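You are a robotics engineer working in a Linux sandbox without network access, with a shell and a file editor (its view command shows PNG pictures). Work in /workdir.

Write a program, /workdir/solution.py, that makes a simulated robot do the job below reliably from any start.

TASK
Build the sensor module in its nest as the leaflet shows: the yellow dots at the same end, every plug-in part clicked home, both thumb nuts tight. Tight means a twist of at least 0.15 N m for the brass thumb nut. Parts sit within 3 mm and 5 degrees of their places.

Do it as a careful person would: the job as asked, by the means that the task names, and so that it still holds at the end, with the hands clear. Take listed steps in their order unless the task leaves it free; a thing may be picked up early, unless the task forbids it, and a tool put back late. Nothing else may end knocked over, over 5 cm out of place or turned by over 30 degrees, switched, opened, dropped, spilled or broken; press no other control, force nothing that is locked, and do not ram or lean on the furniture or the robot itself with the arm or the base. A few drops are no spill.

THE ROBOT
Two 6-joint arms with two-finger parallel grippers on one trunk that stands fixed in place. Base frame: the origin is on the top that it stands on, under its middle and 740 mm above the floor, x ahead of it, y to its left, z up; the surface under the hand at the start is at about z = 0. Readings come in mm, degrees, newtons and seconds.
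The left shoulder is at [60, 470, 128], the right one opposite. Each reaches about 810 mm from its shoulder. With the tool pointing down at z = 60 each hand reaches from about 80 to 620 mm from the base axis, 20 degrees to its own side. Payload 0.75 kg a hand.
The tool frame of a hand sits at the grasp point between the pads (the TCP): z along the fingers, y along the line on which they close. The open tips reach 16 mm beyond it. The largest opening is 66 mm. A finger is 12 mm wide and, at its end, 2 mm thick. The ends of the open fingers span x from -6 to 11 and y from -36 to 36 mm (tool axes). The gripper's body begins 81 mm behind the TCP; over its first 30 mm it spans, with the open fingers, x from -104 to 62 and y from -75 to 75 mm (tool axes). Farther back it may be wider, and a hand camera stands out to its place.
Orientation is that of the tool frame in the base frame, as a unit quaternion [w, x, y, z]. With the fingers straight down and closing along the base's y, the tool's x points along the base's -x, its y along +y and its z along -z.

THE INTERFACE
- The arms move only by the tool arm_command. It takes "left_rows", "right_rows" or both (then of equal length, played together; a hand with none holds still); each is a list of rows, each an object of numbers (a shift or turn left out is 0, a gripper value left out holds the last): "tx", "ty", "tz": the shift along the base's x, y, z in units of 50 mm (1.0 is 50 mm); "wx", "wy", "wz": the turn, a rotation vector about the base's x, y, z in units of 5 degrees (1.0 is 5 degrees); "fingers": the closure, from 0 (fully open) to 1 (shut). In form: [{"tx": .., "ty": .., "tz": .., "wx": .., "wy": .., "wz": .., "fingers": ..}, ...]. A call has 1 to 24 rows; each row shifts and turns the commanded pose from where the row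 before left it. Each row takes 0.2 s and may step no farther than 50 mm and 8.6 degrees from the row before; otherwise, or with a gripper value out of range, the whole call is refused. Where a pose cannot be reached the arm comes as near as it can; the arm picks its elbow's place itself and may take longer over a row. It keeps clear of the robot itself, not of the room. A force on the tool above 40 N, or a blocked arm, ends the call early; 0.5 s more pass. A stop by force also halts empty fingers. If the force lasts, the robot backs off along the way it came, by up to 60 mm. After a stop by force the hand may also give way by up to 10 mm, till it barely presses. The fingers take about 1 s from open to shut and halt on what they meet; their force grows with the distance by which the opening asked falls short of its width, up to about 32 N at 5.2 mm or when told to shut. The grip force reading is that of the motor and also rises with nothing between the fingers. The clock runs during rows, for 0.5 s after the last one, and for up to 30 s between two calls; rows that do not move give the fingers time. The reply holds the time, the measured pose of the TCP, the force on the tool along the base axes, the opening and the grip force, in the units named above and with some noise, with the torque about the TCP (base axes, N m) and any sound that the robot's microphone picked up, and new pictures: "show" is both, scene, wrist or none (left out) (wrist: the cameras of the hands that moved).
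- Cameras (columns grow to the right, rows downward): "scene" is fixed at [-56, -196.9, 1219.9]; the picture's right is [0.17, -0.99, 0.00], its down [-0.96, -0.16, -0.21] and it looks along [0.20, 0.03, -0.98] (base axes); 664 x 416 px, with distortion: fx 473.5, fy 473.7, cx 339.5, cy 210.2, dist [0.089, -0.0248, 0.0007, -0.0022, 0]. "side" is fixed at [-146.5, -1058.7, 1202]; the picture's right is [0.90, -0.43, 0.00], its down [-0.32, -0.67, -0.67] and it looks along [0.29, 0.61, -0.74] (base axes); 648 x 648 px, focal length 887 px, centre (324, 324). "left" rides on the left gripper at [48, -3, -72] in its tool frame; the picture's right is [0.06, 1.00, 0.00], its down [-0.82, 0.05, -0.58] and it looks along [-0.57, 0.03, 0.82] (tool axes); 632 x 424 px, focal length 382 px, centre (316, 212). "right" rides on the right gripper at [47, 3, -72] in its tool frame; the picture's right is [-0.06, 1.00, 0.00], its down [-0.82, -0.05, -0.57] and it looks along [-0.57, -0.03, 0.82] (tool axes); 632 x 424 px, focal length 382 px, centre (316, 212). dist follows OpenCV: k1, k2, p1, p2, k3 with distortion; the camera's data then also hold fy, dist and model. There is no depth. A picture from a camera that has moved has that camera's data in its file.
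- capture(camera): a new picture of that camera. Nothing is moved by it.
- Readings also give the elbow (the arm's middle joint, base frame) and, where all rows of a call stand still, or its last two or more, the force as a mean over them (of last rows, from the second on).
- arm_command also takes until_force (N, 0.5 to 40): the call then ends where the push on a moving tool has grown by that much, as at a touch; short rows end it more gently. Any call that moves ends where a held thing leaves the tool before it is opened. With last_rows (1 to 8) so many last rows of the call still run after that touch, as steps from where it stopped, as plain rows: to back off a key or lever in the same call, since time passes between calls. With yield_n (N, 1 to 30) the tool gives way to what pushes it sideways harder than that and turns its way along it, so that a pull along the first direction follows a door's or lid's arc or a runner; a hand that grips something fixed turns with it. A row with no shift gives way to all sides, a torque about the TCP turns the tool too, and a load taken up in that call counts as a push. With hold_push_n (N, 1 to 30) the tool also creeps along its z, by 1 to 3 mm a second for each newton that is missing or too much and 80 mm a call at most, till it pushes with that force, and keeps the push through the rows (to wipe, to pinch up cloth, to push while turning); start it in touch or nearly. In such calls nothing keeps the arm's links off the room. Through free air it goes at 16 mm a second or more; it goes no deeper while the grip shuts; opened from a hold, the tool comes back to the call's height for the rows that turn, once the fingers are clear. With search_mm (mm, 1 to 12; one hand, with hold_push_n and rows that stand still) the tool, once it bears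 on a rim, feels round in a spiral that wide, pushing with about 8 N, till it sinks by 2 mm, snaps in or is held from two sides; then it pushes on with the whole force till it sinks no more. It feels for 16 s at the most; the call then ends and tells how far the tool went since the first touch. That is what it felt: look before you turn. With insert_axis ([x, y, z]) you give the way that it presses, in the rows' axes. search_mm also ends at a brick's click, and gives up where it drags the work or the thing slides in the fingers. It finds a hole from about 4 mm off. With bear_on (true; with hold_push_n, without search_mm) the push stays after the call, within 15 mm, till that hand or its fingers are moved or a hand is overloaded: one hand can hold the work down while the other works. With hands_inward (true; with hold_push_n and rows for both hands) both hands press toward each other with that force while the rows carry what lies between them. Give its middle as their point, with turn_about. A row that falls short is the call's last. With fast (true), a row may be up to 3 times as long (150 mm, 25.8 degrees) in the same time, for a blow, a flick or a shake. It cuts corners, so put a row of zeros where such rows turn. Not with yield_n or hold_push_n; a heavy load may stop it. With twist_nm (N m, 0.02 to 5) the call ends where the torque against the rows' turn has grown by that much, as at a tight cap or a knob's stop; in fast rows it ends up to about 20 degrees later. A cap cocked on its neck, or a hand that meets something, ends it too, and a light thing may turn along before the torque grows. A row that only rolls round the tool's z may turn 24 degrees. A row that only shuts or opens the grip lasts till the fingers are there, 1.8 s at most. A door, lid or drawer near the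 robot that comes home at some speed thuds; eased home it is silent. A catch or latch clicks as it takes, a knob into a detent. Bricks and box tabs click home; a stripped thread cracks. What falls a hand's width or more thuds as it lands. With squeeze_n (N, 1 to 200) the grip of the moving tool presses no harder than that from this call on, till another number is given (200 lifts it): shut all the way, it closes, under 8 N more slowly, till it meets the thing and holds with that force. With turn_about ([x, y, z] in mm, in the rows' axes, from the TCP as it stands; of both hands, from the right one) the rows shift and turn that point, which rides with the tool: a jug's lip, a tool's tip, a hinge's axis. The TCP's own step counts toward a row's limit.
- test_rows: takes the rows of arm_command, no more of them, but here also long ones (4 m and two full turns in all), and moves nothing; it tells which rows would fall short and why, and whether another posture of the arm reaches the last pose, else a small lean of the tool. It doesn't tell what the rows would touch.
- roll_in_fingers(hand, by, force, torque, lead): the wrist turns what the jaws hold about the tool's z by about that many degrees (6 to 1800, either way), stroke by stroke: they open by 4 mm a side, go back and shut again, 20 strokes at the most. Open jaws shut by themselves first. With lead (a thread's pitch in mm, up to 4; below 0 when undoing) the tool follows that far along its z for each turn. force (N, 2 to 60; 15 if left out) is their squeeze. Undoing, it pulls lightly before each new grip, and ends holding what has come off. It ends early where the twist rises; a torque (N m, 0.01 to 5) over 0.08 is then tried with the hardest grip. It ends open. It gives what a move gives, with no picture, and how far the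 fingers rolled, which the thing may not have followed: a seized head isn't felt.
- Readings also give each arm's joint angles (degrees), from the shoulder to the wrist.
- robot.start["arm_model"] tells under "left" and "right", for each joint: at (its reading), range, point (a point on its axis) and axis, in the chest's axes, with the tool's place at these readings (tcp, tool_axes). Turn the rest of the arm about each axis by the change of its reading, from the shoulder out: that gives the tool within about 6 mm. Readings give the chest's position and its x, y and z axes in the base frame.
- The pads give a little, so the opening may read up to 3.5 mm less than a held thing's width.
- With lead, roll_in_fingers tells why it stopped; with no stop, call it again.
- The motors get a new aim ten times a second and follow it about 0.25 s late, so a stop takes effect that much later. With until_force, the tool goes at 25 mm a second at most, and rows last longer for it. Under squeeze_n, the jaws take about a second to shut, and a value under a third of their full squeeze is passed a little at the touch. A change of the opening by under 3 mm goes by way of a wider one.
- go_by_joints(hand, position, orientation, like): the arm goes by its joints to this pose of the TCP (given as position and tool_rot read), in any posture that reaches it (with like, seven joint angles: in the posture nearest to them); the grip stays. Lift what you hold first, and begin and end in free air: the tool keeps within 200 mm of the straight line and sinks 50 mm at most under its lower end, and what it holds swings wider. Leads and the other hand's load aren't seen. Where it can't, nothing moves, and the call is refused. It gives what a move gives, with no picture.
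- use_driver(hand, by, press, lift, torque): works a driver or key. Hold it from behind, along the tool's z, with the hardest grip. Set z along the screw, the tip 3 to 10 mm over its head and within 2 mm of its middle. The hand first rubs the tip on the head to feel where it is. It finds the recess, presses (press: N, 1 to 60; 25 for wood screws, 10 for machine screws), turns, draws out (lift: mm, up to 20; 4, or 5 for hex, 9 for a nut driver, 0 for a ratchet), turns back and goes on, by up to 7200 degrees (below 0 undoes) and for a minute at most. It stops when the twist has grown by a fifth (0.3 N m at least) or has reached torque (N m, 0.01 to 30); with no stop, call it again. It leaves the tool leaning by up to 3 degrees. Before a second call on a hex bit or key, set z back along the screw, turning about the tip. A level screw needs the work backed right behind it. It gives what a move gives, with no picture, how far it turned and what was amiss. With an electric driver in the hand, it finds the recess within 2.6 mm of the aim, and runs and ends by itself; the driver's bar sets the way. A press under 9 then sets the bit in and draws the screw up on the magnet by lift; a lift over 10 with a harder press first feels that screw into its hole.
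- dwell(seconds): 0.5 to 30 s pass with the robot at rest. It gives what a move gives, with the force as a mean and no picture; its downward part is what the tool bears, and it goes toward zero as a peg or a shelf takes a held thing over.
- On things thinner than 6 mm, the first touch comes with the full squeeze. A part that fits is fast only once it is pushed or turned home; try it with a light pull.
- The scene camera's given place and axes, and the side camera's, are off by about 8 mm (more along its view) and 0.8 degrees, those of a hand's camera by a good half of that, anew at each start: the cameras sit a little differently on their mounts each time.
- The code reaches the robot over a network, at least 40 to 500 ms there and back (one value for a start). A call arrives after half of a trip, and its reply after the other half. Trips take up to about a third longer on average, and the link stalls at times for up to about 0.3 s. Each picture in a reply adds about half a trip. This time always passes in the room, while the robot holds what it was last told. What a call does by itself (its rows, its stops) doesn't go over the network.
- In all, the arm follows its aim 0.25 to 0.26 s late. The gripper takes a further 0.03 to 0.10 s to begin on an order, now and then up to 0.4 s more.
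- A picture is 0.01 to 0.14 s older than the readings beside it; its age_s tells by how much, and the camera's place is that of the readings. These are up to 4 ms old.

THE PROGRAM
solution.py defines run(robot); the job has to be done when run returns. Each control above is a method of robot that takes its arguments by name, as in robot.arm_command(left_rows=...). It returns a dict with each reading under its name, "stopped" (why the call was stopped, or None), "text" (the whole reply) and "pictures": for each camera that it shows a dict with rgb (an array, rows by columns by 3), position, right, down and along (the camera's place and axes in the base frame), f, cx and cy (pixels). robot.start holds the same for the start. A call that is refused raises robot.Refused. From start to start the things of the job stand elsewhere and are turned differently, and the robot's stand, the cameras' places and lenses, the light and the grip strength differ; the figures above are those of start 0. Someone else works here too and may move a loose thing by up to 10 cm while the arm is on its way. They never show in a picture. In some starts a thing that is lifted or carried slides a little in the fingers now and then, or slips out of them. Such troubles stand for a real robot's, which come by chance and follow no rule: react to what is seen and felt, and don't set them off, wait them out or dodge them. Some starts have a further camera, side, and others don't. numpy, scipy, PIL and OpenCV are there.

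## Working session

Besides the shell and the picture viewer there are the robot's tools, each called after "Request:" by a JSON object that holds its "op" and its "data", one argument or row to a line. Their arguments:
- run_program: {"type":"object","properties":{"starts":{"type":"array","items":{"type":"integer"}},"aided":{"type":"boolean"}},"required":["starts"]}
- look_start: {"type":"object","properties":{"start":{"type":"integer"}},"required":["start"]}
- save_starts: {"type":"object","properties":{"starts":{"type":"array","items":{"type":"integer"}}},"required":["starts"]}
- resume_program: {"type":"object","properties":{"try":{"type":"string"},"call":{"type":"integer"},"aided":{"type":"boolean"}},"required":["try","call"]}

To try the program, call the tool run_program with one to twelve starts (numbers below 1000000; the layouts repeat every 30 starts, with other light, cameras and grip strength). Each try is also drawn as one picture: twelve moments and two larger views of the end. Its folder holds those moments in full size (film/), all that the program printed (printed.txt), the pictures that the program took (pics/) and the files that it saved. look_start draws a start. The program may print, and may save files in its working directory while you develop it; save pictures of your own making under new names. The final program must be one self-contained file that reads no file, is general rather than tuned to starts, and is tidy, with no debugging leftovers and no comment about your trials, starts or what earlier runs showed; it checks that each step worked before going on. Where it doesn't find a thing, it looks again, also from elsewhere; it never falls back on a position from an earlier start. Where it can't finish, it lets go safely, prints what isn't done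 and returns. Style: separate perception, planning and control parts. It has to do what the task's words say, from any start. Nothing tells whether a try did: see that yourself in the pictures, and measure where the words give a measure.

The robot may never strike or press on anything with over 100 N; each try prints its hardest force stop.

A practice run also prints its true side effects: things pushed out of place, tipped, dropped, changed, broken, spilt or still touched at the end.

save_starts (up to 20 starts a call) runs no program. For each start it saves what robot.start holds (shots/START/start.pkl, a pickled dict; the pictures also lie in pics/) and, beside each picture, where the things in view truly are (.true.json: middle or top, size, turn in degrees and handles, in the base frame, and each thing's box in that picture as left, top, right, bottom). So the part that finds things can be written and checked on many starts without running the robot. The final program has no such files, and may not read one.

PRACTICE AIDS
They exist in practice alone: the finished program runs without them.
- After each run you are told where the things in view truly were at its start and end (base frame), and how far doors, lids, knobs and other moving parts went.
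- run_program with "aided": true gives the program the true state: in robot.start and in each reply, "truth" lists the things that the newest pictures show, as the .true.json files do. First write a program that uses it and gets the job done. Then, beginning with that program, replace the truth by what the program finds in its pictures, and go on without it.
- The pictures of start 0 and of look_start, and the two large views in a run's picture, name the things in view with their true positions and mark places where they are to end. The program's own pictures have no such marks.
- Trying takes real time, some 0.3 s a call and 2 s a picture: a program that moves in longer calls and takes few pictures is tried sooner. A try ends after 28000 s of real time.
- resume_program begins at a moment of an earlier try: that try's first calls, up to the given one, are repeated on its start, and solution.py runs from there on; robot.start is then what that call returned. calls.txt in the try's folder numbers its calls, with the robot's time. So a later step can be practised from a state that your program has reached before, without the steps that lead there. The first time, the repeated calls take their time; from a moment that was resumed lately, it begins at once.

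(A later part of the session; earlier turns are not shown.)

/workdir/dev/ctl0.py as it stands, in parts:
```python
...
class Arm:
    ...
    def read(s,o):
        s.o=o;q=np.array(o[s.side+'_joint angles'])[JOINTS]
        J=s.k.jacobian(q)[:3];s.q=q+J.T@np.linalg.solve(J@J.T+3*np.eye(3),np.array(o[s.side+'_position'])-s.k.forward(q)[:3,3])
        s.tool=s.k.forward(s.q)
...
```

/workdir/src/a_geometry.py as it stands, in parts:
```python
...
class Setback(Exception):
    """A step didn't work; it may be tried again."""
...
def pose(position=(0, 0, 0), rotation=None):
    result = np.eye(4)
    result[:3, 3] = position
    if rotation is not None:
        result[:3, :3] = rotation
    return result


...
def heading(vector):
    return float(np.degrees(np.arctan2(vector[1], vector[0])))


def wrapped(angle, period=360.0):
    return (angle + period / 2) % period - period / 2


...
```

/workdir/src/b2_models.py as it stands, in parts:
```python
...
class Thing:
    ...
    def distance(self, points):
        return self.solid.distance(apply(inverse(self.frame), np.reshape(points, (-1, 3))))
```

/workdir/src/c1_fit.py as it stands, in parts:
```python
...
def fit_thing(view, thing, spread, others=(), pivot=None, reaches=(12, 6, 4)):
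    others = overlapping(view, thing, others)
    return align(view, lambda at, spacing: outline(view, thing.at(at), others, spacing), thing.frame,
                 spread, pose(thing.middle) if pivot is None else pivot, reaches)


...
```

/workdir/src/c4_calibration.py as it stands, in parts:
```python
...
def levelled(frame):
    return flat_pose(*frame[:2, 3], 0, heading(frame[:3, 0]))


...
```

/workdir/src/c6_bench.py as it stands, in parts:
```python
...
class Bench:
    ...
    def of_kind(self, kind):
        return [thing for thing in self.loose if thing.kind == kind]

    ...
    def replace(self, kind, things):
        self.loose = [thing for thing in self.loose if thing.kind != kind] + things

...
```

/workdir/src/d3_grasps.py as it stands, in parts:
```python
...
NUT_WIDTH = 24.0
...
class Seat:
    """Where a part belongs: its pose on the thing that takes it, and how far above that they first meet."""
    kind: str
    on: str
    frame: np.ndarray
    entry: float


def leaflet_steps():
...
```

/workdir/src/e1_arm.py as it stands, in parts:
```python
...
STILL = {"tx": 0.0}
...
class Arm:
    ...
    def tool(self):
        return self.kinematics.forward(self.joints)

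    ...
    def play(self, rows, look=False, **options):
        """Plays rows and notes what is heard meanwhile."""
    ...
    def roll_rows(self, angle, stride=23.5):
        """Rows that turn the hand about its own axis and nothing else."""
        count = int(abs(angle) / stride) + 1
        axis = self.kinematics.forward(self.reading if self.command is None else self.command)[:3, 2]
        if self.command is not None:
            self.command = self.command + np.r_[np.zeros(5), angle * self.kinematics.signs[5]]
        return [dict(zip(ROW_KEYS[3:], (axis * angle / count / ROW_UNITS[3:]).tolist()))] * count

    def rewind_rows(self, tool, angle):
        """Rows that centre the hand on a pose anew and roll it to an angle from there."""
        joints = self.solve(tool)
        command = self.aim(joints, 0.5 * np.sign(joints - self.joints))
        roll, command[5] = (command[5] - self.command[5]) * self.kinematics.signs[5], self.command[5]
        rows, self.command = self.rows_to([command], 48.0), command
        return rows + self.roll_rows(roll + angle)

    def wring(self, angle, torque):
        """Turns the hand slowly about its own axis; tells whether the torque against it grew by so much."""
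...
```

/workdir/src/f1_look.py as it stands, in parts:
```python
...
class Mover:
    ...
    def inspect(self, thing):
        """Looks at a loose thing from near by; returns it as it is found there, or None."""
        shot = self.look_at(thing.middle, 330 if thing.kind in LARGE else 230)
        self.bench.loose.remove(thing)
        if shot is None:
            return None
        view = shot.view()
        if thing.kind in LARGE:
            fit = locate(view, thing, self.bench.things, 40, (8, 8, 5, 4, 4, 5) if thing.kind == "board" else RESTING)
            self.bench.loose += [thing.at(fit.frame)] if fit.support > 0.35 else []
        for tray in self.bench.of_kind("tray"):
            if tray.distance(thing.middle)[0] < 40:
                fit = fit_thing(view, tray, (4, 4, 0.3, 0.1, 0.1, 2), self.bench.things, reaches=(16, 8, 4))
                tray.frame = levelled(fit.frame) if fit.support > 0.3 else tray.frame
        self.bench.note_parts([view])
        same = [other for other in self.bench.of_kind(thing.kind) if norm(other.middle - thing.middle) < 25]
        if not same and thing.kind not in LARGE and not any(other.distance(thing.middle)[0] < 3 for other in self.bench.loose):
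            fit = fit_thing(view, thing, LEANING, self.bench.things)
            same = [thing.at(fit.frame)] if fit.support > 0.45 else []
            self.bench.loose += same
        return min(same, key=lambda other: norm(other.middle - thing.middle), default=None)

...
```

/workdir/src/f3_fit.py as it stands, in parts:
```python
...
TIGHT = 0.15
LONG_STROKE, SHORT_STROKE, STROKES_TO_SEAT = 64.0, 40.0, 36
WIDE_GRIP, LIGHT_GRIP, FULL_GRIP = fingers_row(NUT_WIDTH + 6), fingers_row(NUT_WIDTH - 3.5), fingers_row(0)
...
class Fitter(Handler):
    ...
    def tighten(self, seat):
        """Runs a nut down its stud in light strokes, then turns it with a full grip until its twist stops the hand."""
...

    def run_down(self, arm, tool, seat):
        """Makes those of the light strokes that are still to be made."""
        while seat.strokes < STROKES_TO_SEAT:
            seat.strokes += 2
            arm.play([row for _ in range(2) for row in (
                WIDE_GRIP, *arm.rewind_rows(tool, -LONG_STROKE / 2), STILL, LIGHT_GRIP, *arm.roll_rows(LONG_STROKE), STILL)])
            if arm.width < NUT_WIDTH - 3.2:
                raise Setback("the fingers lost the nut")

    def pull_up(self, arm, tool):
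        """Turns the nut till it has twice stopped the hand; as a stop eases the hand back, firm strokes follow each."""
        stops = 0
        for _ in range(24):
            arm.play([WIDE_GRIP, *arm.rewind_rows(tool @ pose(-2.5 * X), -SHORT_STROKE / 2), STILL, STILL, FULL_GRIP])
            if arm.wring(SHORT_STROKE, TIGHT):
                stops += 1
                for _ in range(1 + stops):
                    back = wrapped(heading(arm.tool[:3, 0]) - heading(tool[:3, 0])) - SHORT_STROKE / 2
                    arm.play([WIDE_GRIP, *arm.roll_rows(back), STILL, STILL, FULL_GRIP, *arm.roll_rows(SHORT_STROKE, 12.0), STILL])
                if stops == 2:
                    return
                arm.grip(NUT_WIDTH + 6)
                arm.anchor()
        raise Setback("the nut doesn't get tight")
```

```bash
cd /workdir && sed -n '/def tighten/,$p' bak/src07/f3_fit.py; cat dev/harness.py dev/spy.py dev/drive.py
```

```text
    def tighten(self, seat):
        """Runs a nut down its stud in light strokes, then turns it with a full grip until its twist stops the hand."""
        module = self.bench.built_in(seat.on).frame
        place = (module @ seat.frame)[:3, 3]
        arms = sorted(self.arms, key=lambda arm: arm is not self.active)
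        arm, tool = screwing_pose(arms, place, place - module[:3, 3])
        wide, light, full = fingers_row(NUT_WIDTH + 6), fingers_row(NUT_WIDTH - 3.5), fingers_row(0)
        self.hover(arm, shifted(tool, Z * 45), opening=NUT_WIDTH + 10, rest=1, look=True)
        tool = shifted(tool, (self.sight(arm.shot(), seat)[:3, 3] - place) * [1, 1, 0])
        self.reach(arm, shifted(tool, Z * 20), 0.8, 2)
        self.reach(arm, tool, 0.7, 2)
        for _ in range(STROKES_TO_SEAT // 2):
            arm.play([row for _ in range(2) for row in (
                wide, *arm.rewind_rows(tool, -LONG_STROKE / 2), STILL, light, *arm.roll_rows(LONG_STROKE), STILL)])
            if arm.width < NUT_WIDTH - 3.2:
                raise Setback("the fingers lost the nut")
        for _ in range(20):
            arm.play([wide, *arm.rewind_rows(tool @ pose(-2.5 * X), -SHORT_STROKE / 2), STILL, STILL, full])
            if arm.wring(SHORT_STROKE, TIGHT):
                break
        else:
            raise Setback("the nut doesn't get tight")
        for _ in range(3):
            back = wrapped(heading(arm.tool[:3, 0]) - heading(tool[:3, 0])) - SHORT_STROKE / 2
            arm.play([wide, *arm.roll_rows(back), STILL, STILL, full, *arm.roll_rows(SHORT_STROKE, 12.0), STILL])
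        self.free_hand()
        self.bench.built[-1].frame[2, 3] = NUT_SEAT
# ---- development harness (not part of the final program)
import pickle,time,os,sys,traceback
np.set_printoptions(suppress=True,linewidth=200,precision=2)
LOG=open('log.txt','w')
def say(*a): print(*a,file=LOG,flush=True)
class Tap:
    def __init__(s,robot,n=0): s._r=robot;s.start=robot.start;s.Refused=robot.Refused;s.n=n;s.last=robot.start
    def __getstate__(s): return {'n':s.n}
    def __setstate__(s,d): s.__dict__.update(d)
    def __getattr__(s,n):
        if n.startswith('_'): raise AttributeError(n)
        f=getattr(s._r,n)
        def g(**k):
            s.n+=1;o=f(**k);s.last=o;side=k.get('hand') or k.get('camera') or ('left' if 'left_rows' in k else 'right')
            if side not in('left','right'): side='left'
            rows=k.get(side+'_rows',[]);extra=' '.join(l for l in o['text'].split('\n') if l and not any(l.startswith(p) for p in('left joints allow','right joints allow','clock','left_','right_','chest','Pict','pict','truth')))[:260]
            say(f"#{s.n} t{o['clock']:.1f} {n[:6]} {side[0]} r{len(rows)}",{a:b for a,b in k.items() if a not in('left_rows','right_rows','show','hand','position','orientation','like','camera')} or '',np.array(o[side+'_position']).round(1),'w',o[side+'_width'],'F',np.array(o[side+'_contact_force']).round(0),*(['Mz',o[side+'_moment'][2]] if abs(o[side+'_moment'][2])>0 and len(rows)>20 and 'fingers' in rows[0] and len(rows[0])==1 else []),o['stopped'] or '',extra)
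            if o.get('pictures'):
                os.makedirs('shots',exist_ok=True);pickle.dump({**o,'pictures':{c:{**p,'rgb':cv2.imencode('.png',p['rgb'])[1]} for c,p in o['pictures'].items()}},open(f'shots/{s.n}.pkl','wb'))
            return o
        return g
NPIC=[0]
def snap(view,things,tag,others=()):
    im=cv2.resize(np.ascontiguousarray(view.rgb.clip(0,255).astype(np.uint8)[...,::-1]),None,fx=2,fy=2,interpolation=cv2.INTER_CUBIC)
    for k,t in enumerate(things):
        for u,v in (outline(view,t,[o for o in list(others)+list(things) if o is not t]).pixels+.5)*2-.5: cv2.circle(im,(int(round(u*4)),int(round(v*4))),5,[(255,0,255),(0,255,255),(0,0,255)][k%3],-1,cv2.LINE_AA,2)
    NPIC[0]+=1;name=f'v{NPIC[0]:03d}_{tag}.jpg'.replace(' ','_');cv2.imwrite(name,np.ascontiguousarray(im[::-1,::-1]),[1,85]);return name
def fmt(F): return f"{F[:3,3].round(1)} tilt{angle_between(F[:3,2],Z):.1f} yaw{heading(F[:3,0]):.1f}"
class Pk(pickle.Pickler):
    def persistent_id(s,o): return o.__name__ if isinstance(o,type) and globals().get(o.__name__) is o and o.__module__==Tap.__module__ else None
class Un(pickle.Unpickler):
    def persistent_load(s,n): return globals()[n]
def checkpoint(job,tag):
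    Pk(open(f'ck_{job.robot.n}.pkl','wb')).dump(job);say('CHECKPOINT',job.robot.n,tag)
def restore(robot,path):
    job=Un(open(path,'rb')).load();tap=job.robot;tap._r=robot;tap.start=tap.last=robot.start;tap.Refused=robot.Refused;return job
def true(job,kind,near):
    T=[t for t in job.robot.last.get('truth',[]) if kind.split()[0] in t['name'] and 'rest' not in t['name'] and 'kit' not in t['name']]
    if T: t=min(T,key=lambda t:norm(np.array(t['centre'])-near));say('  TRUE',t['centre'],'tilt',t['tilt'],'yaw',t['yaw'],t['foot_top_z'])
import resource
T0=time.time();JOB=[None];LIMIT=[4];TILT=[0]
def _spy():
    g=globals();ft=g['fit_thing']
    def note(tag,view,thing,f,others,pv):
        d=difference(inverse(pv)@f.frame@inverse(thing.frame)@pv,np.eye(4));name=snap(view,[Thing(thing.kind,f.frame)],tag+'_'+thing.kind,[o for o in others if o is not thing])
        say('  fit',tag,thing.kind,f'sup{f.support:.2f} n{f.count}',d.round(1),name)
        pickle.dump(dict(n=JOB[0].robot.n,frame=view.frame,thing=(thing.kind,thing.frame,thing.light),others=[(o.kind,o.frame) for o in others if o is not thing],result=f.frame,pivot=pv),open('shots/'+name[:4]+'.fit','wb'))
    def fit_thing(view,thing,spread,others=(),pivot=None,reaches=(12,6,4)):
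        f=ft(view,thing,spread,others,pivot,reaches);caller=sys._getframe(1).f_code.co_name
        if caller not in('identify','locate','refit','fit_in_hand'): note(caller,view,thing,f,others,pose(thing.middle) if pivot is None else pivot)
        if caller=='confirm': true(JOB[0],thing.kind,thing.middle)
        return f
    g['fit_thing']=fit_thing;rf=g['refit'];ih=g['fit_in_hand']
    def refit(view,thing,others):
        f=rf(view,thing,others);note('refit',view,thing,f,others,pose(thing.middle));return f
    def fit_in_hand(shot,thing,others):
        f=ih(shot,thing,others);note('hand',shot.view() if thing.kind in LARGE else shot.grip_view(),thing,f,others,shot.tool@pose(PAD));return f
    fo=Imprint.follow
    def follow(s,shot):
        M,l=fo(s,shot);d=difference(inverse(pose(PAD))@M@pose(PAD),np.eye(4));say(f'  follow l{l:.2f}',*([] if norm(d)<.01 else ['MOVED' if norm(d)>1.2 else '',d[[0,2,4]].round(1)]));return M,l
    Imprint.follow=follow;li=g['lean_in_socket']
    def lean_in_socket(view,thing,others):
        f,a=li(view,thing,others);say(f'  LEAN {a:.1f}');true(JOB[0],thing.kind,thing.middle);return f,a
    g['lean_in_socket']=lean_in_socket
    g['refit']=refit;g['fit_in_hand']=fit_in_hand;st=Arm.step
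    def step(s,target,*a,**k): st(s,target,*a,**k);say('     miss',difference(s.tool,target))
    Arm.step=step;pm=g['plan_move'];tr=Arm.trace;HOME=[np.eye(4)]
    def trace(s,stations,**k): tr(s,stations,**k);say('     miss',difference(s.tool,HOME[0]),'H')
    Arm.trace=trace;en=Fitter.enter
    def enter(s,arm,home,seat,aside):
        if TILT[0] and seat.on=='board': pv=s.bench.built_in('board').frame@seat.frame;TILT[0]*=-1;home=pv@pose(rotation=turn(Y*TILT[0]))@inverse(pv)@home
        HOME[0]=home;r=en(s,arm,home,seat,aside);say('  ENTER',aside,r,difference(arm.tool,home)[:3].round(1));return r
    Fitter.enter=enter
    def plan_move(*a,**k):
        t=time.process_time();m=pm(*a,**k);say('  plan',m.take.key[0],*map(int,m.take.key[1:]),'final' if m.final else fmt(m.goal),f'cost{m.take.cost:.1f}+{m.give.cost:.1f} open{m.take.opening:.0f},{m.give.opening:.0f} tilt{angle_between(m.take.tool[:3,2],-Z):.0f},{angle_between(m.give.tool[:3,2],-Z):.0f} cpu{time.process_time()-t:.1f}');return m
    g['plan_move']=plan_move;fi=Job.fill;fd=Job.find;ins=Job.inspect;rc=Job.recover
    def fill(s,seat): JOB[0]=s;checkpoint(s,seat.kind);say('=====',seat.kind,f"t{s.robot.last['clock']:.0f} cpu{time.process_time():.0f} real{time.time()-T0:.0f} rss{resource.getrusage(0).ru_maxrss>>10}");NS[1]=0;fi(s,seat)
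    def inspect(s,thing):
        r=ins(s,thing);a=s.active
        name=snap(a.shot().view(),[t for t in s.bench.loose if t.kind!='tray' and norm(t.middle-thing.middle)<200],'inspect_'+thing.kind)
        say('  inspected',thing.kind,r and (fmt(r.frame),round(r.doubt,2)),'was',thing.middle.round(),name);true(s,thing.kind,thing.middle);return r
    NS=[0,0]
    def recover(s,seat):
        say('SETBACK',sys.exc_info()[1]);NS[0]+=1;NS[1]+=1
        rc(s,seat)
        if NS[0]>LIMIT[0]: raise RuntimeError('too many setbacks')
        if NS[1]>=3: raise LookupError('skip')
    Job.fill=fill;Job.inspect=inspect;Job.recover=recover
_spy()
def run(robot):
    S=int(os.getcwd().split('start')[-1]);cfg={};exec(open('/workdir/dev/cfg.py').read(),globals(),cfg)
    if robot.start['clock']>0: m=restore(robot,'/workdir/runs/'+cfg['RESUME'][S]);m.steps=cfg.get('RSTEPS',lambda s,S:s)(m.steps,S);sv=lambda s:None
    else: m=Job(Tap(robot));m.steps=cfg['STEPS'](m.steps,S);sv=Job.survey
    JOB[0]=m;TILT[0]=cfg.get('TILT',{}).get(S,0);LIMIT[0]=cfg.get('LIMIT',4);Job.survey=lambda s:None
    try:
        sv(m)
        while m.steps:
            try: m.build()
            except LookupError as e:
                say('SKIP',m.steps[0].kind,e);print('SKIP',m.steps[0].kind,e)
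                if m.steps.pop(0).kind in('board','cover'): break
        m.finish();say('DONE',f'real{time.time()-T0:.0f}')
    except Exception as e: say(traceback.format_exc());print(repr(e),'left',[s.kind for s in m.steps])
```

```bash
cd /workdir && cat src/b2_models.py src/c5_parts.py src/c3_layout.py
```

```text
# =============================================================================
# Shapes: the things of the job. The module's x runs from the yellow dot to the far end
# =============================================================================

PLATE_TOP = 6.0
HOUSING_TOP = PLATE_TOP + 22.0
POST_TOP, STUD_TOP = HOUSING_TOP + 21.5, HOUSING_TOP + 19.6
POSTS = [(x, y) for x in (-83.0, 83.0) for y in (-15.0, 15.0)]
STUDS = (-132.5, 132.5)
SPACER_HEIGHT, PCB, SOCKET_TOP, NOSE = 14.0, 1.6, 8.6, 6.0
EAR, THREAD_TOP, NUT_SEAT = 3.0, HOUSING_TOP + 11.0, HOUSING_TOP + 5.0
TRAY_TOP, HOLDER_TOP = 8.0, 15.0

BLACK, SLATE, STEEL, WHITE = (40, 40, 42), (64, 64, 66), (170, 170, 172), (212, 212, 207)
HOUSING_GREY, DOT, GREEN, BRASS = (140, 152, 152), (220, 182, 36), (60, 160, 90), (170, 135, 40)
SMOKY = (115, 130, 132)
CARD_COLOURS = {"red card": (185, 50, 45), "blue card": (45, 85, 190), "yellow card": (218, 178, 36)}

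# kind, place along the board, outer size and colour
SOCKETS = [("plug", -66.5, 13.8, 29.5, (40, 130, 65)), ("fuse", -47.5, 8.4, 24.7, (50, 50, 52)),
           ("fuse", -28.5, 8.4, 24.7, (50, 50, 52)), ("relay", -9.5, 15.0, 29.0, (195, 195, 190)),
           ("red card", 9.5, 8.9, 28.8, (180, 45, 42)), ("blue card", 28.5, 8.9, 28.8, (45, 85, 185)),
           ("yellow card", 47.5, 8.9, 28.8, (210, 170, 30)), ("plug", 66.5, 13.8, 29.5, (40, 130, 65))]
# place on the tray and outer size
HOLDERS = [(0, 0, 28.8, 8.9), (0, 50, 24.7, 8.4), (0, 100, 28.8, 8.9), (0, 150, 29.5, 14.0),
           (60, 0, 24.7, 8.4), (60, 50, 29.5, 14.5), (60, 100, 29.5, 14.5), (60, 150, 28.8, 8.9)]


def plate_shape():
    pieces = [box(350, 99.5, 0, PLATE_TOP, (200, 200, 203), gloss=True)]
    for end in (-1, 1):
        pieces.append(box(11, 29.4, PLATE_TOP, PLATE_TOP + 10, BLACK, end * 154.3))
        for side in (-1, 1):
            pieces += [box(34.4, 11.7, PLATE_TOP, PLATE_TOP + 10, BLACK, end * 122.6, side * 27.8),
                       cylinder(7.5, PLATE_TOP, PLATE_TOP + 3, BLACK, end * 165.1, side * 40)]
    return Solid(pieces)


def housing_shape():
    top = HOUSING_TOP
    pieces = [box(194.4, 56.6, PLATE_TOP, top, HOUSING_GREY), box(296, 41.2, PLATE_TOP, top - 0.01, HOUSING_GREY),
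              box(194.4, 56.5, top, top + 0.05, (55, 55, 55)), box(189, 51.1, top, top + 0.1, HOUSING_GREY),
              cylinder(14.7, top, top + 0.05, DOT, -111.1)]
    pieces += [cylinder(3.9, top, POST_TOP, (75, 85, 90), x, y) for x, y in POSTS]
    pieces += [cylinder(5.8, top, STUD_TOP, (70, 75, 80), x, gloss=True) for x in STUDS]
    pieces += [box(17, 17, top - 19, top - 3, STEEL, x, -37.5, gloss=True, traced=False) for x in (46, 77)]
    return Solid(pieces)


def board_shape():
    pieces = [box(180, 45.8, 0, PCB, (40, 90, 52), gloss=True), cylinder(12.4, PCB, PCB + 0.05, DOT, -82.3)]
    pieces += [cylinder(5.2, PCB, PCB + 0.05, (90, 110, 130), x, y) for x, y in POSTS]
    return Solid(pieces + [box(length, width, PCB, SOCKET_TOP, colour, x) for _, x, length, width, colour in SOCKETS])


def hood_pieces():
    return [box(194.2, 57.4, 0, 53.6, SMOKY, gloss=True), box(191.4, 54.6, 53.6, 55, SMOKY, gloss=True),
            *(box(22.6, 16.3, 55, 55.05, WHITE, x) for x in (-81.9, 81.9))]


def cover_shape():
    ears = box(296.5, 40.3, 0, EAR, (108, 128, 142), gloss=True)
    return Solid(hood_pieces() + [ears] + [cylinder(7.5, EAR, EAR + 0.05, BENCH, x) for x in STUDS])


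def module_shape():
    """The housing with the cover on it."""
    pieces = [box(194.2, 56.6, PLATE_TOP, HOUSING_TOP, SMOKY), box(296.3, 40.8, PLATE_TOP, HOUSING_TOP + EAR, SMOKY)]
    pieces += [cylinder(5.6, HOUSING_TOP, STUD_TOP, (200, 200, 205), x) for x in STUDS]
    return Solid(pieces + moved(hood_pieces(), Z * HOUSING_TOP))


def tray_shape():
    pieces = [box(209, 218.6, 0, TRAY_TOP, SLATE, 74.7, 75.3)]
    pieces += [cylinder(3.5, TRAY_TOP, 16, BLACK, 112, y) for y in (0, 50, 100, 150)]
    return Solid(pieces + [box(length, width, TRAY_TOP, HOLDER_TOP, SLATE, x, y) for x, y, length, width in HOLDERS])


def card_shape(colour):
    pieces = [box(6.7, 27.7, 25, 31, colour), box(3, 27.7, 6.5, 25, colour), box(3, 23, 0, 6.5, DOT, gloss=True)]
    for side in (-1, 1):
        pieces += [box(1.4, 10.3, 10.5, 20.7, BLACK, side * 2.2, side * 5.7),
                   box(1.8, 6.4, 12.4, 18.8, STEEL, side * 2.4, side * -7.2, gloss=True, traced=False)]
    return Solid(pieces)


def plug_shape():
    pieces = [box(13, 28, NOSE, 23, GREEN), box(7.2, 23.4, 0, NOSE, GREEN)]
    for y in (-9.6, -3.2, 3.2, 9.6):
        pieces += [cylinder(4.4, 23, 23.05, STEEL, 0, y, gloss=True), box(13.1, 4, 10, 15, (45, 50, 48), 0, y)]
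    return Solid(pieces)


def leaflet_shape():
    return Solid([box(15, 420, 0, 26 * step + 26, WHITE, 15 * step + 7.5) for step in range(10)]
                 + [box(40, 420, 0, 260, WHITE, 170)])


def bored(pieces, diameter, height, colour):
    return Solid(pieces + [cylinder(diameter, z - 0.05, z + 0.05, colour) for z in (0, height)])


SHAPES = {
    "plate": plate_shape(), "housing": housing_shape(), "nest": Solid(plate_shape().pieces + housing_shape().pieces),
    "board": board_shape(), "cover": cover_shape(), "module": module_shape(), "tray": tray_shape(),
    "plug": plug_shape(),
    "relay": Solid([box(13.9, 28, 9, 31, WHITE), box(13.9, 28, NOSE, 9, BLACK), box(8, 22.6, 0, NOSE, BLACK)]),
    "fuse": Solid([box(8.7, 26, NOSE, 25, (205, 115, 35))]
                  + [box(2, 6.2, 0, NOSE, STEEL, 0, y, gloss=True) for y in (-6.1, 6.1)]
                  + [box(2.3, 2.3, 25, 25.05, STEEL, 0, y, gloss=True) for y in (-6.1, 6.1)]),
    "nut": bored([cylinder(23.4, 7.7, 14.8, BRASS, gloss=True), cylinder(13.6, 0, 7.7, BRASS, gloss=True),
                  cylinder(21, 14.8, 16, BRASS, gloss=True, traced=False)], 6.6, 16, (30, 20, 10)),
    "spacer": bored([cylinder(12, 0, SPACER_HEIGHT, WHITE)], 4.5, SPACER_HEIGHT, (50, 55, 60)),
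    "leaflet": leaflet_shape(),
    "mast": Solid([cylinder(102, 0, 45, (150, 152, 155))] + [cylinder(size, 0, top, BLACK, traced=False)
                                                            for size, top in ((90, 60), (70, 100), (44, 1200))]),
    "arm base": Solid([cylinder(222, 0, 6, BLACK), cylinder(136, 0, 160, BLACK), box(130, 100, 0, 65, BLACK, -130)]),
    **{kind: card_shape(colour) for kind, colour in CARD_COLOURS.items()},
}


@dataclass(eq=False)
class Thing:
    kind: str
    frame: np.ndarray
    doubt: float = 0.0
    seen_from: float = np.inf
    light: float = 1.0
    solid: Solid = None

    def __post_init__(self):
        self.solid = self.solid or SHAPES[self.kind]

    @property
    def middle(self):
        return apply(self.frame, self.solid.middle)

    @property
    def corners(self):
        return apply(self.frame, self.solid.corners)

    def at(self, frame):
        return replace(self, frame=frame)

    def distance(self, points):
        return self.solid.distance(apply(inverse(self.frame), np.reshape(points, (-1, 3))))
# =============================================================================
# Perception: the small parts
# =============================================================================

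KINDS_OF_COLOUR = {"red": ("red card",), "blue": ("blue card",), "green": ("plug",),
                   "warm": ("fuse", "nut", "yellow card"), "white": ("spacer", "relay")}
ROUND = ("spacer", "nut")
FAN = np.array([[np.cos(a), np.sin(a)] for a in np.radians(np.arange(0, 360, 15))]).T


def resting_turns(kind):
    """The ways in which a part can rest, the steadiest first: its turn, its period in yaw, and the rarity."""
    upright, side, end, head = np.eye(3), turn(Y * 90), turn(X * 90), turn(Y * 180)
    if kind == "spacer":
        return [(upright, 15, 0), (side, 180, 1)]
    if kind == "nut":
        return [(upright, 15, 0), (head, 15, 3), (side, 360, 2), (turn(Y * 51), 360, 2)]
    if kind == "fuse":
        return [(side, 360, 0), (upright, 180, 5), (end, 360, 5), (head, 180, 5)]
    if kind in CARD_COLOURS:
        return [(side, 360, 1), (upright, 180, 0), (end, 360, 3), (head, 180, 3)]
    return [(upright, 180, 0), (side, 360, 1), (end, 360, 1), (head, 180, 3)]


def resting(kind, rotation, x, y, floor):
    """The pose of a part with its middle over a place and its lowest corner on a floor."""
    solid = SHAPES[kind]
    middle = rotation @ solid.middle
    return pose((x - middle[0], y - middle[1], floor - (solid.corners @ rotation[2]).min()), rotation)


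def floor_under(point, things):
    return TRAY_TOP if any(t.kind == "tray" and t.distance([*point[:2], 4])[0] < 0 for t in things) else 0.0


@dataclass
class Blob:
    colour: str
    pixels: np.ndarray
    place: np.ndarray
    floor: float
    range: float


def find_blobs(view, large):
    """Patches of a part's colour and size that none of the large things accounts for."""
    masks, blobs = colour_masks(view.smooth), []
    for colour in KINDS_OF_COLOUR:
        mask = cv2.morphologyEx((masks[colour] & ~view.hidden).astype(np.uint8), cv2.MORPH_OPEN, np.ones((2, 2), np.uint8))
        count, labels, stats, centres = cv2.connectedComponentsWithStats(
            cv2.morphologyEx(mask, cv2.MORPH_CLOSE, np.ones((5, 5), np.uint8)))
        for label in np.flatnonzero(stats[1:, 4] >= 12) + 1:
            floor = floor_under(view.at_height(centres[label], 18.0), large)
            place = view.at_height(centres[label], floor + 10.0)
            scale = view.depth(place) / view.focal
            if not (50 < stats[label, 4] * scale ** 2 < 1900 and stats[label, 2:4].max() * scale < 62):
                continue
            pixels = np.argwhere(labels == label)[:, ::-1]
            if colour == "white" and np.percentile(view.smooth[pixels[:, 1], pixels[:, 0], 0], 90) < 128:
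                continue
            hiding = [thing for thing in large if thing.kind != "tray"]
            covered = cast(hiding, view.eye, view.rays(pixels[::len(pixels) // 30 + 1]))[3] >= 0
            ring = np.round(view.project(place * [1, 1, 0] + 36 * np.c_[FAN.T, 0 * FAN[0]])).astype(int)
            ring = ring[view.sees(ring)]
            if covered.mean() < 0.6 and (floor > 0 or masks["bench"][ring[:, 1], ring[:, 0]].sum() > 0.3 * len(ring)):
                whole = view.sees(pixels[:, None] + 2 * CUBE[::2, :2]).all()
                slant = max(angle_between(view.eye - place, Z) - 35, 0)
                blobs.append(Blob(colour, pixels, place, floor, norm(view.eye - place) + 10 * slant + 500 * (not whole)))
    return blobs


def guesses(view, blob, kind):
    """For each way of resting, the poses whose coloured outline is most like the blob: misfit, rarity and thing."""
    solid = SHAPES[kind]
    coloured = np.concatenate([hull for hull, piece in zip(solid.hulls, solid.pieces)
                               if piece.colour == solid.pieces[0].colour])
    extents = (blob.pixels @ FAN).max(0) + 0.5
    for rotation, period, rarity in resting_turns(kind):
        ranked = []
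        for yaw in range(0, period, 15):
            frame = resting(kind, turn(Z * yaw) @ rotation, *blob.place[:2], blob.floor)
            misses = extents - (view.project(apply(frame, coloured)) @ FAN).max(0)
            shift = FAN @ misses * 2 / len(misses)
            middle = apply(frame, solid.middle)
            frame = shifted(frame, view.at_height(view.project(middle) + shift, middle[2]) - middle)
            ranked.append((np.std(misses - shift @ FAN) + 0.3 * abs(misses.mean()), yaw, frame))
        ranked.sort(key=lambda entry: entry[0])
        taken = []
        for miss, yaw, frame in ranked:
            if len(taken) < max(period // 90, 1) and all(abs(wrapped(yaw - other, period)) > 50 for other in taken):
                taken.append(yaw)
                yield miss * view.depth(blob.place) / view.focal, rarity, Thing(kind, frame)


def unlikeness(view, thing, others, pixels):
    """How badly the picture agrees at these pixels with the thing being there; each face has its own shading."""
    _, colour, gloss, owner = cast([thing, *others], view.eye, view.rays(pixels))
    steps = contrast(view.smooth[pixels[:, 1], pixels[:, 0]], colour)
    faces = np.unique((colour / 12).round() @ [1, 32, 1024], return_inverse=True)[1]
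    means = np.stack([np.bincount(faces, step) for step in steps.T], 1) / np.bincount(faces)[:, None]
    leeway = np.where(owner[:, None] == 0, [0.35, 0.3, 0.2, 0.45], [0.25, 0.1, 0.1, 0.1])
    leeway[gloss, 0] = 0.7
    steps -= 0.9 * means[faces].clip(-leeway, leeway)
    return float((np.linalg.norm(steps, axis=1) - 0.08).clip(0, 0.6).mean())


def surroundings(view, middle, radius):
    size = radius * view.focal / view.depth(middle)
    steps = np.linspace(-size, size, 36)
    grid = np.stack(np.meshgrid(steps, steps), -1).reshape(-1, 2)
    pixels = np.round(grid[np.hypot(*grid.T) <= size] + view.project(middle)).astype(int)
    return pixels[view.sees(pixels)]


RESTING, LEANING = (4, 4, 0.7, 0.7, 0.7, 10), (4, 4, 4, 7, 7, 5)


def identify(view, blob, others, kinds=None, tries=10):
    """The part that a blob most likely is, in its likeliest pose."""
    options = sorted((guess for kind in kinds or KINDS_OF_COLOUR[blob.colour] for guess in guesses(view, blob, kind)),
                     key=lambda guess: guess[0] + 0.3 * guess[1])
    others = overlapping(view, options[0][2], others, 30)
    pixels = surroundings(view, blob.place, norm(options[0][2].solid.high - options[0][2].solid.low) / 2 + 1)
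    results = []
    for miss, rarity, thing in options[:tries]:
        if miss < 2 * options[0][0] + 1.5:
            fit = fit_thing(view, thing, RESTING, others, reaches=(6, 4))
            thing = Thing(thing.kind, fit.frame)
            thing.doubt = unlikeness(view, thing, others, pixels) + 0.08 * (1 - fit.support) + 0.01 * rarity
            thing.seen_from = blob.range
            results.append(thing)
    return min(results, key=lambda thing: thing.doubt)


def refit(view, thing, others):
    """A part's exact pose in a near view: resting as it was, or leaning if the picture says so."""
    flat = fit_thing(view, thing, RESTING, others, reaches=(18, 9, 5, 4))
    leaning = fit_thing(view, thing.at(flat.frame), LEANING, others, reaches=(10, 6, 4))
    if leaning.support < flat.support + 0.04 or angle_between(leaning.frame[2, :3], flat.frame[2, :3]) < 3:
        return flat
    sight = thing.middle - view.eye
    sunk = thing.corners[:, 2].min() - thing.at(leaning.frame).corners[:, 2].min()
    leaning.frame = shifted(leaning.frame, sight * max(sunk, 0) / sight[2])
    return leaning
# =============================================================================
# Perception: colours, and the large things as seen from above
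# =============================================================================

AREA_LOW, AREA_HIGH = np.array([-200.0, -860.0]), np.array([800.0, 860.0])


def colour_masks(rgb):
    """Sorts white-balanced colours into the classes that the things of the job have."""
    hue, saturation, value = np.moveaxis(cv2.cvtColor(rgb.astype(np.float32), cv2.COLOR_RGB2HSV), -1, 0)
    vivid = (saturation > 0.42) & (saturation * value > 22)
    blue = (hue > 195) & (hue < 245)
    return {"bench": blue & (saturation > 0.27) & (saturation < 0.62) & (value > 62),
            "dark": (value < 105) & (saturation < 0.25),
            "light": (value >= 105) & (saturation < 0.25),
            "clear": (hue > 150) & (hue < 235) & (saturation > 0.05) & (saturation < 0.3) & (value > 85),
            "white": (value >= 112) & (saturation < 0.2),
            "red": vivid & ((hue < 14) | (hue > 340)),
            "warm": (saturation > 0.35) & (saturation * value > 14) & (hue >= 14) & (hue < 75),
            "green": (saturation > 0.3) & (saturation * value > 16) & (hue > 100) & (hue < 170),
            "blue": blue & (hue > 214) & (saturation > 0.62) & (value > 70)}


class Mosaic:
    """The share of the views that show each colour class at each place of a level plane."""

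    CELL = 4.0

    def __init__(self, views, height):
        xs, ys = (np.arange(low, high, self.CELL) for low, high in zip(AREA_LOW, AREA_HIGH))
        self.points = np.stack([*np.meshgrid(xs, ys, indexing="ij"), np.full((len(xs), len(ys)), float(height))], -1)
        self.share, total = {}, np.full(self.points.shape[:2], 1e-6)
        for view in views:
            pixels = view.project(self.points)
            steepness = -unit(self.points - view.eye)[..., 2]
            weight = view.sees(pixels) * (view.depth(self.points) > 20) * steepness ** 4
            total += weight
            for name, mask in colour_masks(view.colours(pixels)).items():
                self.share[name] = self.share.get(name, 0) + weight * mask
        self.share = {name: (share / total).astype(np.float32) for name, share in self.share.items()}
        self.seen = total > 1e-3

    def under(self, thing, margin):
        local = apply(inverse(thing.frame), self.points)[..., :2]
        return ((local > thing.solid.low[:2] - margin) & (local < thing.solid.high[:2] + margin)).all(-1)

    def rectangles(self, inside, outside, length, width, yaws=range(0, 180, 5), open_behind=False):
        """The likeliest places and turns of a rectangle of one look on a ground of another, the best first."""
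        reach = int((np.hypot(length, width) / 2 + 24) / self.CELL)
        grid = np.stack(np.meshgrid(*[np.arange(-reach, reach + 1) * self.CELL] * 2, indexing="ij"), -1)
        scores = []
        for yaw in yaws:
            local = grid @ turn(Z * yaw)[:2, :2]
            beyond = (np.abs(local) - [length / 2, width / 2]).max(-1)
            core, ring = beyond < 0, (beyond > 2) & (beyond < 24) & ~(open_behind & (local[..., 0] > 0))
            scores.append(sum(cv2.filter2D(share, -1, (kernel / kernel.sum()).astype(np.float32), borderType=0)
                              for share, kernel in ((inside, core), (outside, ring))))
        best = np.max(scores, 0)
        while best.max() > 0.5:
            cell = np.unravel_index(best.argmax(), best.shape)
            yield flat_pose(*self.points[cell][:2], 0, yaws[np.argmax([score[cell] for score in scores])])
            best[np.linalg.norm(self.points - self.points[cell], axis=2) < length / 2] = -np.inf


def coverage(view, thing):
    """How much of a thing's top the view has in sight, weighted by its size in the picture."""
    solid = thing.solid
    grid = np.stack(np.meshgrid(*np.linspace(solid.low, solid.high, 9).T[:2], solid.high[2]), -1).reshape(-1, 3)
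    points = apply(thing.frame, grid)
    depth = view.depth(points)
    return float((view.sees(view.project(points)) * (depth > 20) / np.maximum(depth, 250)).mean() * view.focal)


def locate(view, thing, others=(), reach=70, spread=(15, 15, 15, 5, 5, 5), turns=range(-8, 9, 2)):
    """Fits a thing whose place in the picture is only roughly known."""
    others = overlapping(view, thing, others)
    frame = search(view, outline(view, thing, others, 7), reach, turns) @ thing.frame
    return fit_thing(view, Thing(thing.kind, frame), spread, others, reaches=(14, 8, 5, 4))


# kind: height at which it is looked for, its colours, the size of that patch, the turns that it may have
LARGE = {"nest": (12, ("light",), 350, 100, (0, 180)), "tray": (8, ("dark",), 209, 219, (0, 90, 180, 270)),
         "board": (4, ("green",), 180, 46, (0, 180)), "cover": (30, ("clear",), 230, 66, (0,))}


def find_large(kind, views, known=(), spread=(15, 15, 15, 5, 5, 5)):
    """The best fit of a large thing and the view that gave it, leaving out the places of known things."""
    height, colours, length, width, turns = LARGE[kind]
    mosaic = Mosaic(views, height)
    inside = sum(mosaic.share[name] for name in colours)
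    for other in known:
        inside[mosaic.under(other, 5)] = 0
    best = Fit(np.eye(4)), None
    for place in itertools.islice(mosaic.rectangles(inside, mosaic.share["bench"] - inside, length, width), 3):
        for yaw in turns:
            thing = Thing(kind, place @ flat_pose(0, 0, 0, yaw) @ pose(-SHAPES[kind].middle * [1, 1, 0]))
            view = max(views, key=lambda view: coverage(view, thing))
            fit = locate(view, thing, known, 45, spread)
            if fit.count > 100 and fit.support > best[0].support:
                best = fit, view
        if best[0].support > 0.55:
            break
    return best


def find_leaflet(ground, known):
    """The leaflet, by the light strip that it shows along its foot."""
    light = ground.share["light"].copy()
    for other in known:
        light[ground.under(other, 15)] = 0
    places = ground.rectangles(light, ground.share["bench"] - light, 50, 420, range(-45, 46, 3), open_behind=True)
    place = next(places, None)
    return None if place is None else Thing("leaflet", place @ pose(-27 * X))
```

```bash
cd /workdir && for f in runs/02[57]_start*/log.txt; do echo $f $(awk '/===== nut/{printf " | "} /twist_nm/{ if ($0 ~ /torque grew/) printf "S"; else printf "." }' $f); done; grep -h twist_nm runs/027_start15/log.txt | cut -c1-330
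```

```text
runs/025_start0/log.txt | S | S
runs/025_start10/log.txt | S | .S
runs/025_start11/log.txt | S | S
runs/025_start12/log.txt | S | S
runs/025_start14/log.txt | S | .S
runs/025_start2/log.txt
runs/025_start4/log.txt | S | .S
runs/025_start9/log.txt
runs/027_start15/log.txt | S | S
runs/027_start16/log.txt
runs/027_start17/log.txt
runs/027_start18/log.txt | ..S | S
runs/027_start19/log.txt | S | S
runs/027_start21/log.txt
runs/027_start22/log.txt | S | S
runs/027_start23/log.txt | S | S
runs/027_start28/log.txt
#403 t941.8 arm_co l r7 {'twist_nm': 0.15} [271.7  33.4  62.3] w 22.5 F [ 2. -4.  2.] stopped in row 3 (left hand): the torque grew by the amount asked; the commanded pose is now the measured one stopped in row 3 (left hand): the torque grew by the amount asked; the commanded pose is now the measured one
#465 t1151.1 arm_co r r7 {'twist_nm': 0.15} [ 269.8 -227.1   56.7] w 22.5 F [-2. -2. -1.] stopped in row 5 (right hand): the torque grew by the amount asked; the commanded pose is now the measured one stopped in row 5 (right hand): the torque grew by the amount asked; the commanded pose is now the measured one
```

```bash
cd /workdir && python3 - <<'P'
import re
def sub(f,a,b):
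    s=open(f).read();assert s.count(a)==1,(f,a,s.count(a));open(f,'w').write(s.replace(a,b))
sub('src/d3_grasps.py','''    """Where a part belongs: its pose on the thing that takes it, and how far above that they first meet."""
    kind: str
    on: str
    frame: np.ndarray
    entry: float
''','''    """Where a part belongs: its pose on the thing that takes it, and how far above that they first meet."""
    kind: str
    on: str
    frame: np.ndarray
    entry: float
    strokes_made: int = 0
''')
s=open('src/f3_fit.py').read()
i=s.index('    def run_down(')
s=s[:i]+'''    def run_down(self, arm, tool, seat):
        """Makes those of the light strokes that are still to be made."""
        while seat.strokes_made < STROKES_TO_SEAT:
            seat.strokes_made += 2
            arm.play([row for _ in range(2) for row in (
                WIDE_GRIP, *arm.rewind_rows(tool, -LONG_STROKE / 2), STILL, LIGHT_GRIP, *arm.roll_rows(LONG_STROKE), STILL)])
            if arm.width < NUT_WIDTH - 3.2:
                raise Setback("the fingers lost the nut")

    def pull_up(self, arm, tool):
        """Turns the nut till it has twice stopped the hand; as a stop eases the hand back, firm strokes follow each."""
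        def regrip():
            return [WIDE_GRIP, *arm.rewind_rows(tool @ pose(-2.5 * X), -SHORT_STROKE / 2), STILL, STILL, FULL_GRIP]

        stops = 0
        for _ in range(24):
            arm.play(regrip())
            if arm.wring(SHORT_STROKE, TIGHT):
                stops += 1
                for _ in range(1 + stops):
                    arm.play([*regrip(), *arm.roll_rows(SHORT_STROKE, 12.0), STILL])
                if stops == 2:
                    return
        raise Setback("the nut doesn't get tight")
'''
open('src/f3_fit.py','w').write(s)
sub('src/e1_arm.py','''        """Rows that centre the hand on a pose anew and roll it to an angle from there."""
''','''        """Rows that roll the hand to an angle from a pose; they centre it there anew if its command is known."""
        if self.command is None:
            return self.roll_rows(wrapped(heading(self.tool[:3, 0]) - heading(tool[:3, 0])) + angle)
''')
sub('src/g_job.py','''        for _ in range(3):
            try:
                return self.tighten(seat)''','''        for _ in range(5):
            try:
                return self.tighten(seat)''')
sub('src/f1_look.py','''        for tray in self.bench.of_kind("tray"):
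            if tray.distance(thing.middle)[0] < 40:
                fit = fit_thing(view, tray, (4, 4, 0.3, 0.1, 0.1, 2), self.bench.things, reaches=(16, 8, 4))
                tray.frame = levelled(fit.frame) if fit.support > 0.3 else tray.frame
''','''        for other in self.bench.large:
            if other.kind in ("tray", "mast") and other.distance(thing.middle)[0] < 40:
                fit = fit_thing(view, other, (4, 4, 0.3, 0.1, 0.1, 2), self.bench.things, reaches=(16, 8, 4))
                other.frame = levelled(fit.frame) if fit.support > 0.3 else other.frame
''')
P
cat src/c1_fit.py | sed -n 1,215p
```

```text
# =============================================================================
# Perception: fitting a solid's outline to the edges in a picture
# =============================================================================

class View:
    """A pinhole picture with the camera's pose; `hidden` marks what the fingers cover, `backdrop` where they are behind."""

    def __init__(self, rgb, frame, focal, centre):
        self.rgb, self.frame, self.focal = rgb, frame, focal
        self.centre = np.asarray(centre, float) - 0.5
        self.smooth = cv2.GaussianBlur(rgb.astype(np.float32), (0, 0), 0.7)
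        self.hidden, self.backdrop = np.zeros((2, *rgb.shape[:2]), bool)

    @property
    def eye(self):
        return self.frame[:3, 3]

    def depth(self, points):
        return (np.asarray(points, float) - self.eye) @ self.frame[:3, 2]

    def project(self, points):
        local = (np.asarray(points, float) - self.eye) @ self.frame[:3, :3]
        return local[..., :2] / np.maximum(local[..., 2:], 1.0) * self.focal + self.centre

    def rays(self, pixels):
        """The directions of sight, scaled to unit depth."""
        flat = (np.asarray(pixels, float) - self.centre) / self.focal
        return np.concatenate([flat, np.ones_like(flat[..., :1])], -1) @ self.frame[:3, :3].T

    def at_height(self, pixels, height):
        rays = self.rays(pixels)
        return self.eye + rays * ((height - self.eye[2]) / np.minimum(rays[..., 2:], -1e-3))

    def sees(self, pixels, border=3):
        rows, columns = self.hidden.shape
        u, v = np.moveaxis(np.round(pixels).astype(int), -1, 0)
        inside = (u >= border) & (u < columns - border) & (v >= border) & (v < rows - border)
        return inside & ~self.hidden[v.clip(0, rows - 1), u.clip(0, columns - 1)]

    def colours(self, pixels):
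        maps = np.asarray(pixels, np.float32).reshape(-1, pixels.shape[-2], 2)
        values = cv2.remap(self.smooth, maps, None, cv2.INTER_LINEAR, borderMode=cv2.BORDER_REPLICATE)
        return values.reshape(*pixels.shape[:-1], 3)


def cast(things, eye, rays):
    """Depth, shaded colour, gloss and thing number of what each ray meets first."""
    depth = np.full(len(rays), np.inf)
    colour = np.tile(np.array(BENCH, float), (len(rays), 1))
    gloss = np.zeros(len(rays), bool)
    owner = np.full(len(rays), -1)
    for number, thing in enumerate(things):
        solid, frame = thing.solid, thing.frame
        hit, piece, normal = solid.cast(apply(inverse(frame), eye), rays @ frame[:3, :3])
        nearer = hit < depth
        shade = thing.light * (0.6 + 0.4 * (normal[nearer] @ frame[2, :3]).clip(0, 1))
        depth[nearer], owner[nearer] = hit[nearer], number
        colour[nearer] = solid.colour[piece[nearer]] * shade[:, None]
        gloss[nearer] = solid.gloss[piece[nearer]]
    return depth, colour, gloss, owner


def contrast(after, before):
    """A colour step as brightness and (weighted) hue terms that don't depend on the lighting."""
    step = np.log((after + 20) / (before + 20))
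    brightness = step.mean(-1, keepdims=True)
    return np.concatenate([brightness, 2.5 * (step - brightness)], -1)


@dataclass
class Outline:
    """Points on a thing's visible edges, with the colour step expected across each."""
    points: np.ndarray
    pixels: np.ndarray
    normals: np.ndarray
    steps: np.ndarray
    gloss: np.ndarray
    pieces: np.ndarray


def image_normals(view, points, tangents):
    along = unit(view.project(points + 0.1 * tangents) - view.project(points))
    return along[:, ::-1] * [1, -1]


def outline(view, thing, others=(), spacing=5.0):
    """The edges of a thing that should show in the view, with the other things around it."""
    frame = thing.frame
    points, tangents, pieces = thing.solid.edges(apply(inverse(frame), view.eye), spacing / view.focal)
    world = apply(frame, points)
    pixels = view.project(world)
    keep = view.sees(pixels) & (view.depth(world) > 20)
    points, pieces, world, pixels = points[keep], pieces[keep], world[keep], pixels[keep]
    normals = image_normals(view, world, tangents[keep] @ frame[:3, :3].T)
    probes = np.concatenate([pixels, pixels + 1.5 * normals, pixels - 1.5 * normals])
    depth, colour, gloss, owner = cast([thing, *others], view.eye, view.rays(probes))
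    behind = (owner != 0) & view.backdrop[tuple(np.round(probes).astype(int).T[::-1])]
    colour[behind], gloss[behind] = FINGER, False
    colour, gloss = colour.reshape(3, -1, 3), gloss.reshape(3, -1)
    steps = contrast(colour[1], colour[2])
    gloss = gloss[1] | gloss[2]
    steps[gloss, 0] *= 0.3
    keep = (depth[:len(pixels)] > view.depth(world) - 0.3) & (np.linalg.norm(steps, axis=1) > 0.2)
    return Outline(points[keep], pixels[keep], normals[keep], steps[keep], gloss[keep], pieces[keep])


def edge_candidates(view, line, reach, count=4):
    """For each outline point, the offsets of the best matching edges across it and their quality."""
    offsets = np.arange(-reach - 3, reach + 4)
    tangents = line.normals[:, None, ::-1] * [-1, 1]
    across = line.pixels[:, None] + offsets[:, None] * line.normals[:, None]
    profile = sum(view.colours(across + aside * tangents) for aside in (-1.5, 0, 1.5)) / 3
    trust = np.ones_like(line.steps)
    trust[line.gloss, 0] = 0.3
    size = np.linalg.norm(line.steps, axis=1, keepdims=True)
    way = line.steps / size
    channel = way[:, :1] * trust[:, :1] / 3 + 2.5 * way[:, 1:]
    signal = np.einsum("nsc,nc->ns", profile, channel / (profile.mean(1) + 20))
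    slope = signal[:, 2:] - signal[:, :-2]
    before, at, after = slope[:, 1:-3], slope[:, 2:-2], slope[:, 3:-1]
    steps = contrast(profile[:, 5:-1], profile[:, 1:-5]) * trust[:, None]
    matched = np.einsum("nsc,nc->ns", steps, way).clip(0)
    quality = (matched / (0.6 * size)).clip(0, 1) * (matched / (np.linalg.norm(steps, axis=2) + 0.03)) ** 2
    quality *= (at >= before) & (at > after) & view.sees(across[:, 3:-3])
    quality *= np.sqrt((at / (at.max(1, keepdims=True) + 1e-6)).clip(0, 1) * 0.8 + 0.2)
    place = offsets[3:-3] + (0.5 * (before - after) / np.minimum(before - 2 * at + after, -1e-6)).clip(-1, 1)
    best = np.argsort(-quality, axis=1)[:, :count]
    return np.take_along_axis(place, best, 1), np.take_along_axis(quality, best, 1)


@dataclass
class Fit:
    """A fitted pose, the share of its outline that the picture confirms, and how well it is known."""
    frame: np.ndarray
    support: float = 0.0
    count: int = 0
    information: np.ndarray = field(default_factory=lambda: np.zeros((6, 6)))


def align(view, trace, frame, spread, pivot, reaches):
    """Moves a pose until the outline that `trace` gives for it lies on the picture's edges.

    `spread` tells how far the pose may be off, as shifts and turns in the frame `pivot`.
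    """
    twist, prior = np.zeros(6), np.diag(1 / np.square(np.asarray(spread, float)))
    local = inverse(pivot) @ frame
    fit = Fit(frame)
    for reach in reaches:
        line = trace(pivot @ twist_pose(twist) @ local, max(4.0, reach / 2))
        if len(line.points) < 8:
            return Fit(frame)
        places, quality = edge_candidates(view, line, reach)
        points = apply(local, line.points)

        def offsets(at):
            return ((view.project(apply(pivot @ twist_pose(at), points)) - line.pixels) * line.normals).sum(1)

        jacobian = np.stack([offsets(twist + 0.01 * axis) - offsets(twist) for axis in np.eye(6)], 1) / 0.01
        for width in np.geomspace(reach / 1.5, max(0.8, reach / 6), 7):
            misses = places - offsets(twist)[:, None]
            weights = quality ** 2 * np.exp(-0.5 * (misses / width) ** 2)
            weights /= weights.sum(1, keepdims=True) + 0.15
            weights /= 4 * max(width, 1.0) ** 2
            information = jacobian.T * weights.sum(1) @ jacobian
            twist = twist + np.linalg.solve(information + prior, jacobian.T @ (weights * misses).sum(1) - prior @ twist)
        near = np.exp(-0.5 * ((places - offsets(twist)[:, None]) / 1.3) ** 2)
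        fit = Fit(pivot @ twist_pose(twist) @ local, float((quality * near).max(1).mean()), len(points), information)
    return fit


def overlapping(view, thing, others, margin=15):
    """Those of the other things that show near a thing in the picture."""
    def bounds(of):
        pixels = view.project(of.corners)
        return pixels.min(0), pixels.max(0)

    low, high = bounds(thing)
    return [other for other, (begin, end) in ((other, bounds(other)) for other in others if other is not thing)
            if (begin < high + margin).all() and (end > low - margin).all()]


def fit_thing(view, thing, spread, others=(), pivot=None, reaches=(12, 6, 4)):
    others = overlapping(view, thing, others)
    return align(view, lambda at, spacing: outline(view, thing.at(at), others, spacing), thing.frame,
                 spread, pose(thing.middle) if pivot is None else pivot, reaches)


def search(view, line, reach, turns=(0,)):
    """The swing about the eye that brings an outline, up to `reach` pixels off, onto the picture."""
    if len(line.points) < 8:
        return np.eye(4)
    shrink = 3
    span = reach // shrink + 1
    small = cv2.resize(view.smooth, None, fx=1 / shrink, fy=1 / shrink, interpolation=cv2.INTER_AREA)
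    small = contrast(cv2.GaussianBlur(small, (0, 0), 0.8), 0.0)
    slopes = 3 * np.concatenate(np.gradient(small, axis=(1, 0)), 2)
    slopes[cv2.resize(view.hidden.astype(np.uint8), slopes.shape[1::-1]) > 0] = 0
    pad = 2 * span + 20
    slopes = np.pad(slopes, ((pad, pad), (pad, pad), (0, 0)))
    chosen = slice(None, None, len(line.points) // 250 + 1)
    steps = line.steps[chosen] / (line.steps[chosen] ** 2).sum(1, keepdims=True)
    middle = line.pixels.mean(0)
    best = -1.0, np.zeros(2), 0.0
    for angle in turns:
        spin = turn(Z * angle)[:2, :2]
        cells = np.round(((line.pixels[chosen] - middle) @ spin.T + middle - 1) / shrink).astype(int) + pad
        score = np.zeros((2 * span + 1, 2 * span + 1), np.float32)
        for (u, v), normal, step in zip(cells, line.normals[chosen] @ spin.T, steps):
            window = slopes[v - span:v + span + 1, u - span:u + span + 1]
            if window.shape[:2] == score.shape:
                score += (window @ np.outer(normal, step).ravel().astype(np.float32)).clip(0, 0.7)
        if score.max() > best[0]:
            best = score.max(), (np.array(np.unravel_index(score.argmax(), score.shape))[::-1] - span) * shrink, angle
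    was, now = unit(view.rays(middle)), unit(view.rays(middle + best[1]))
    return pose(view.eye, swing(was, now) @ turn(was * best[2])) @ pose(-view.eye)
```

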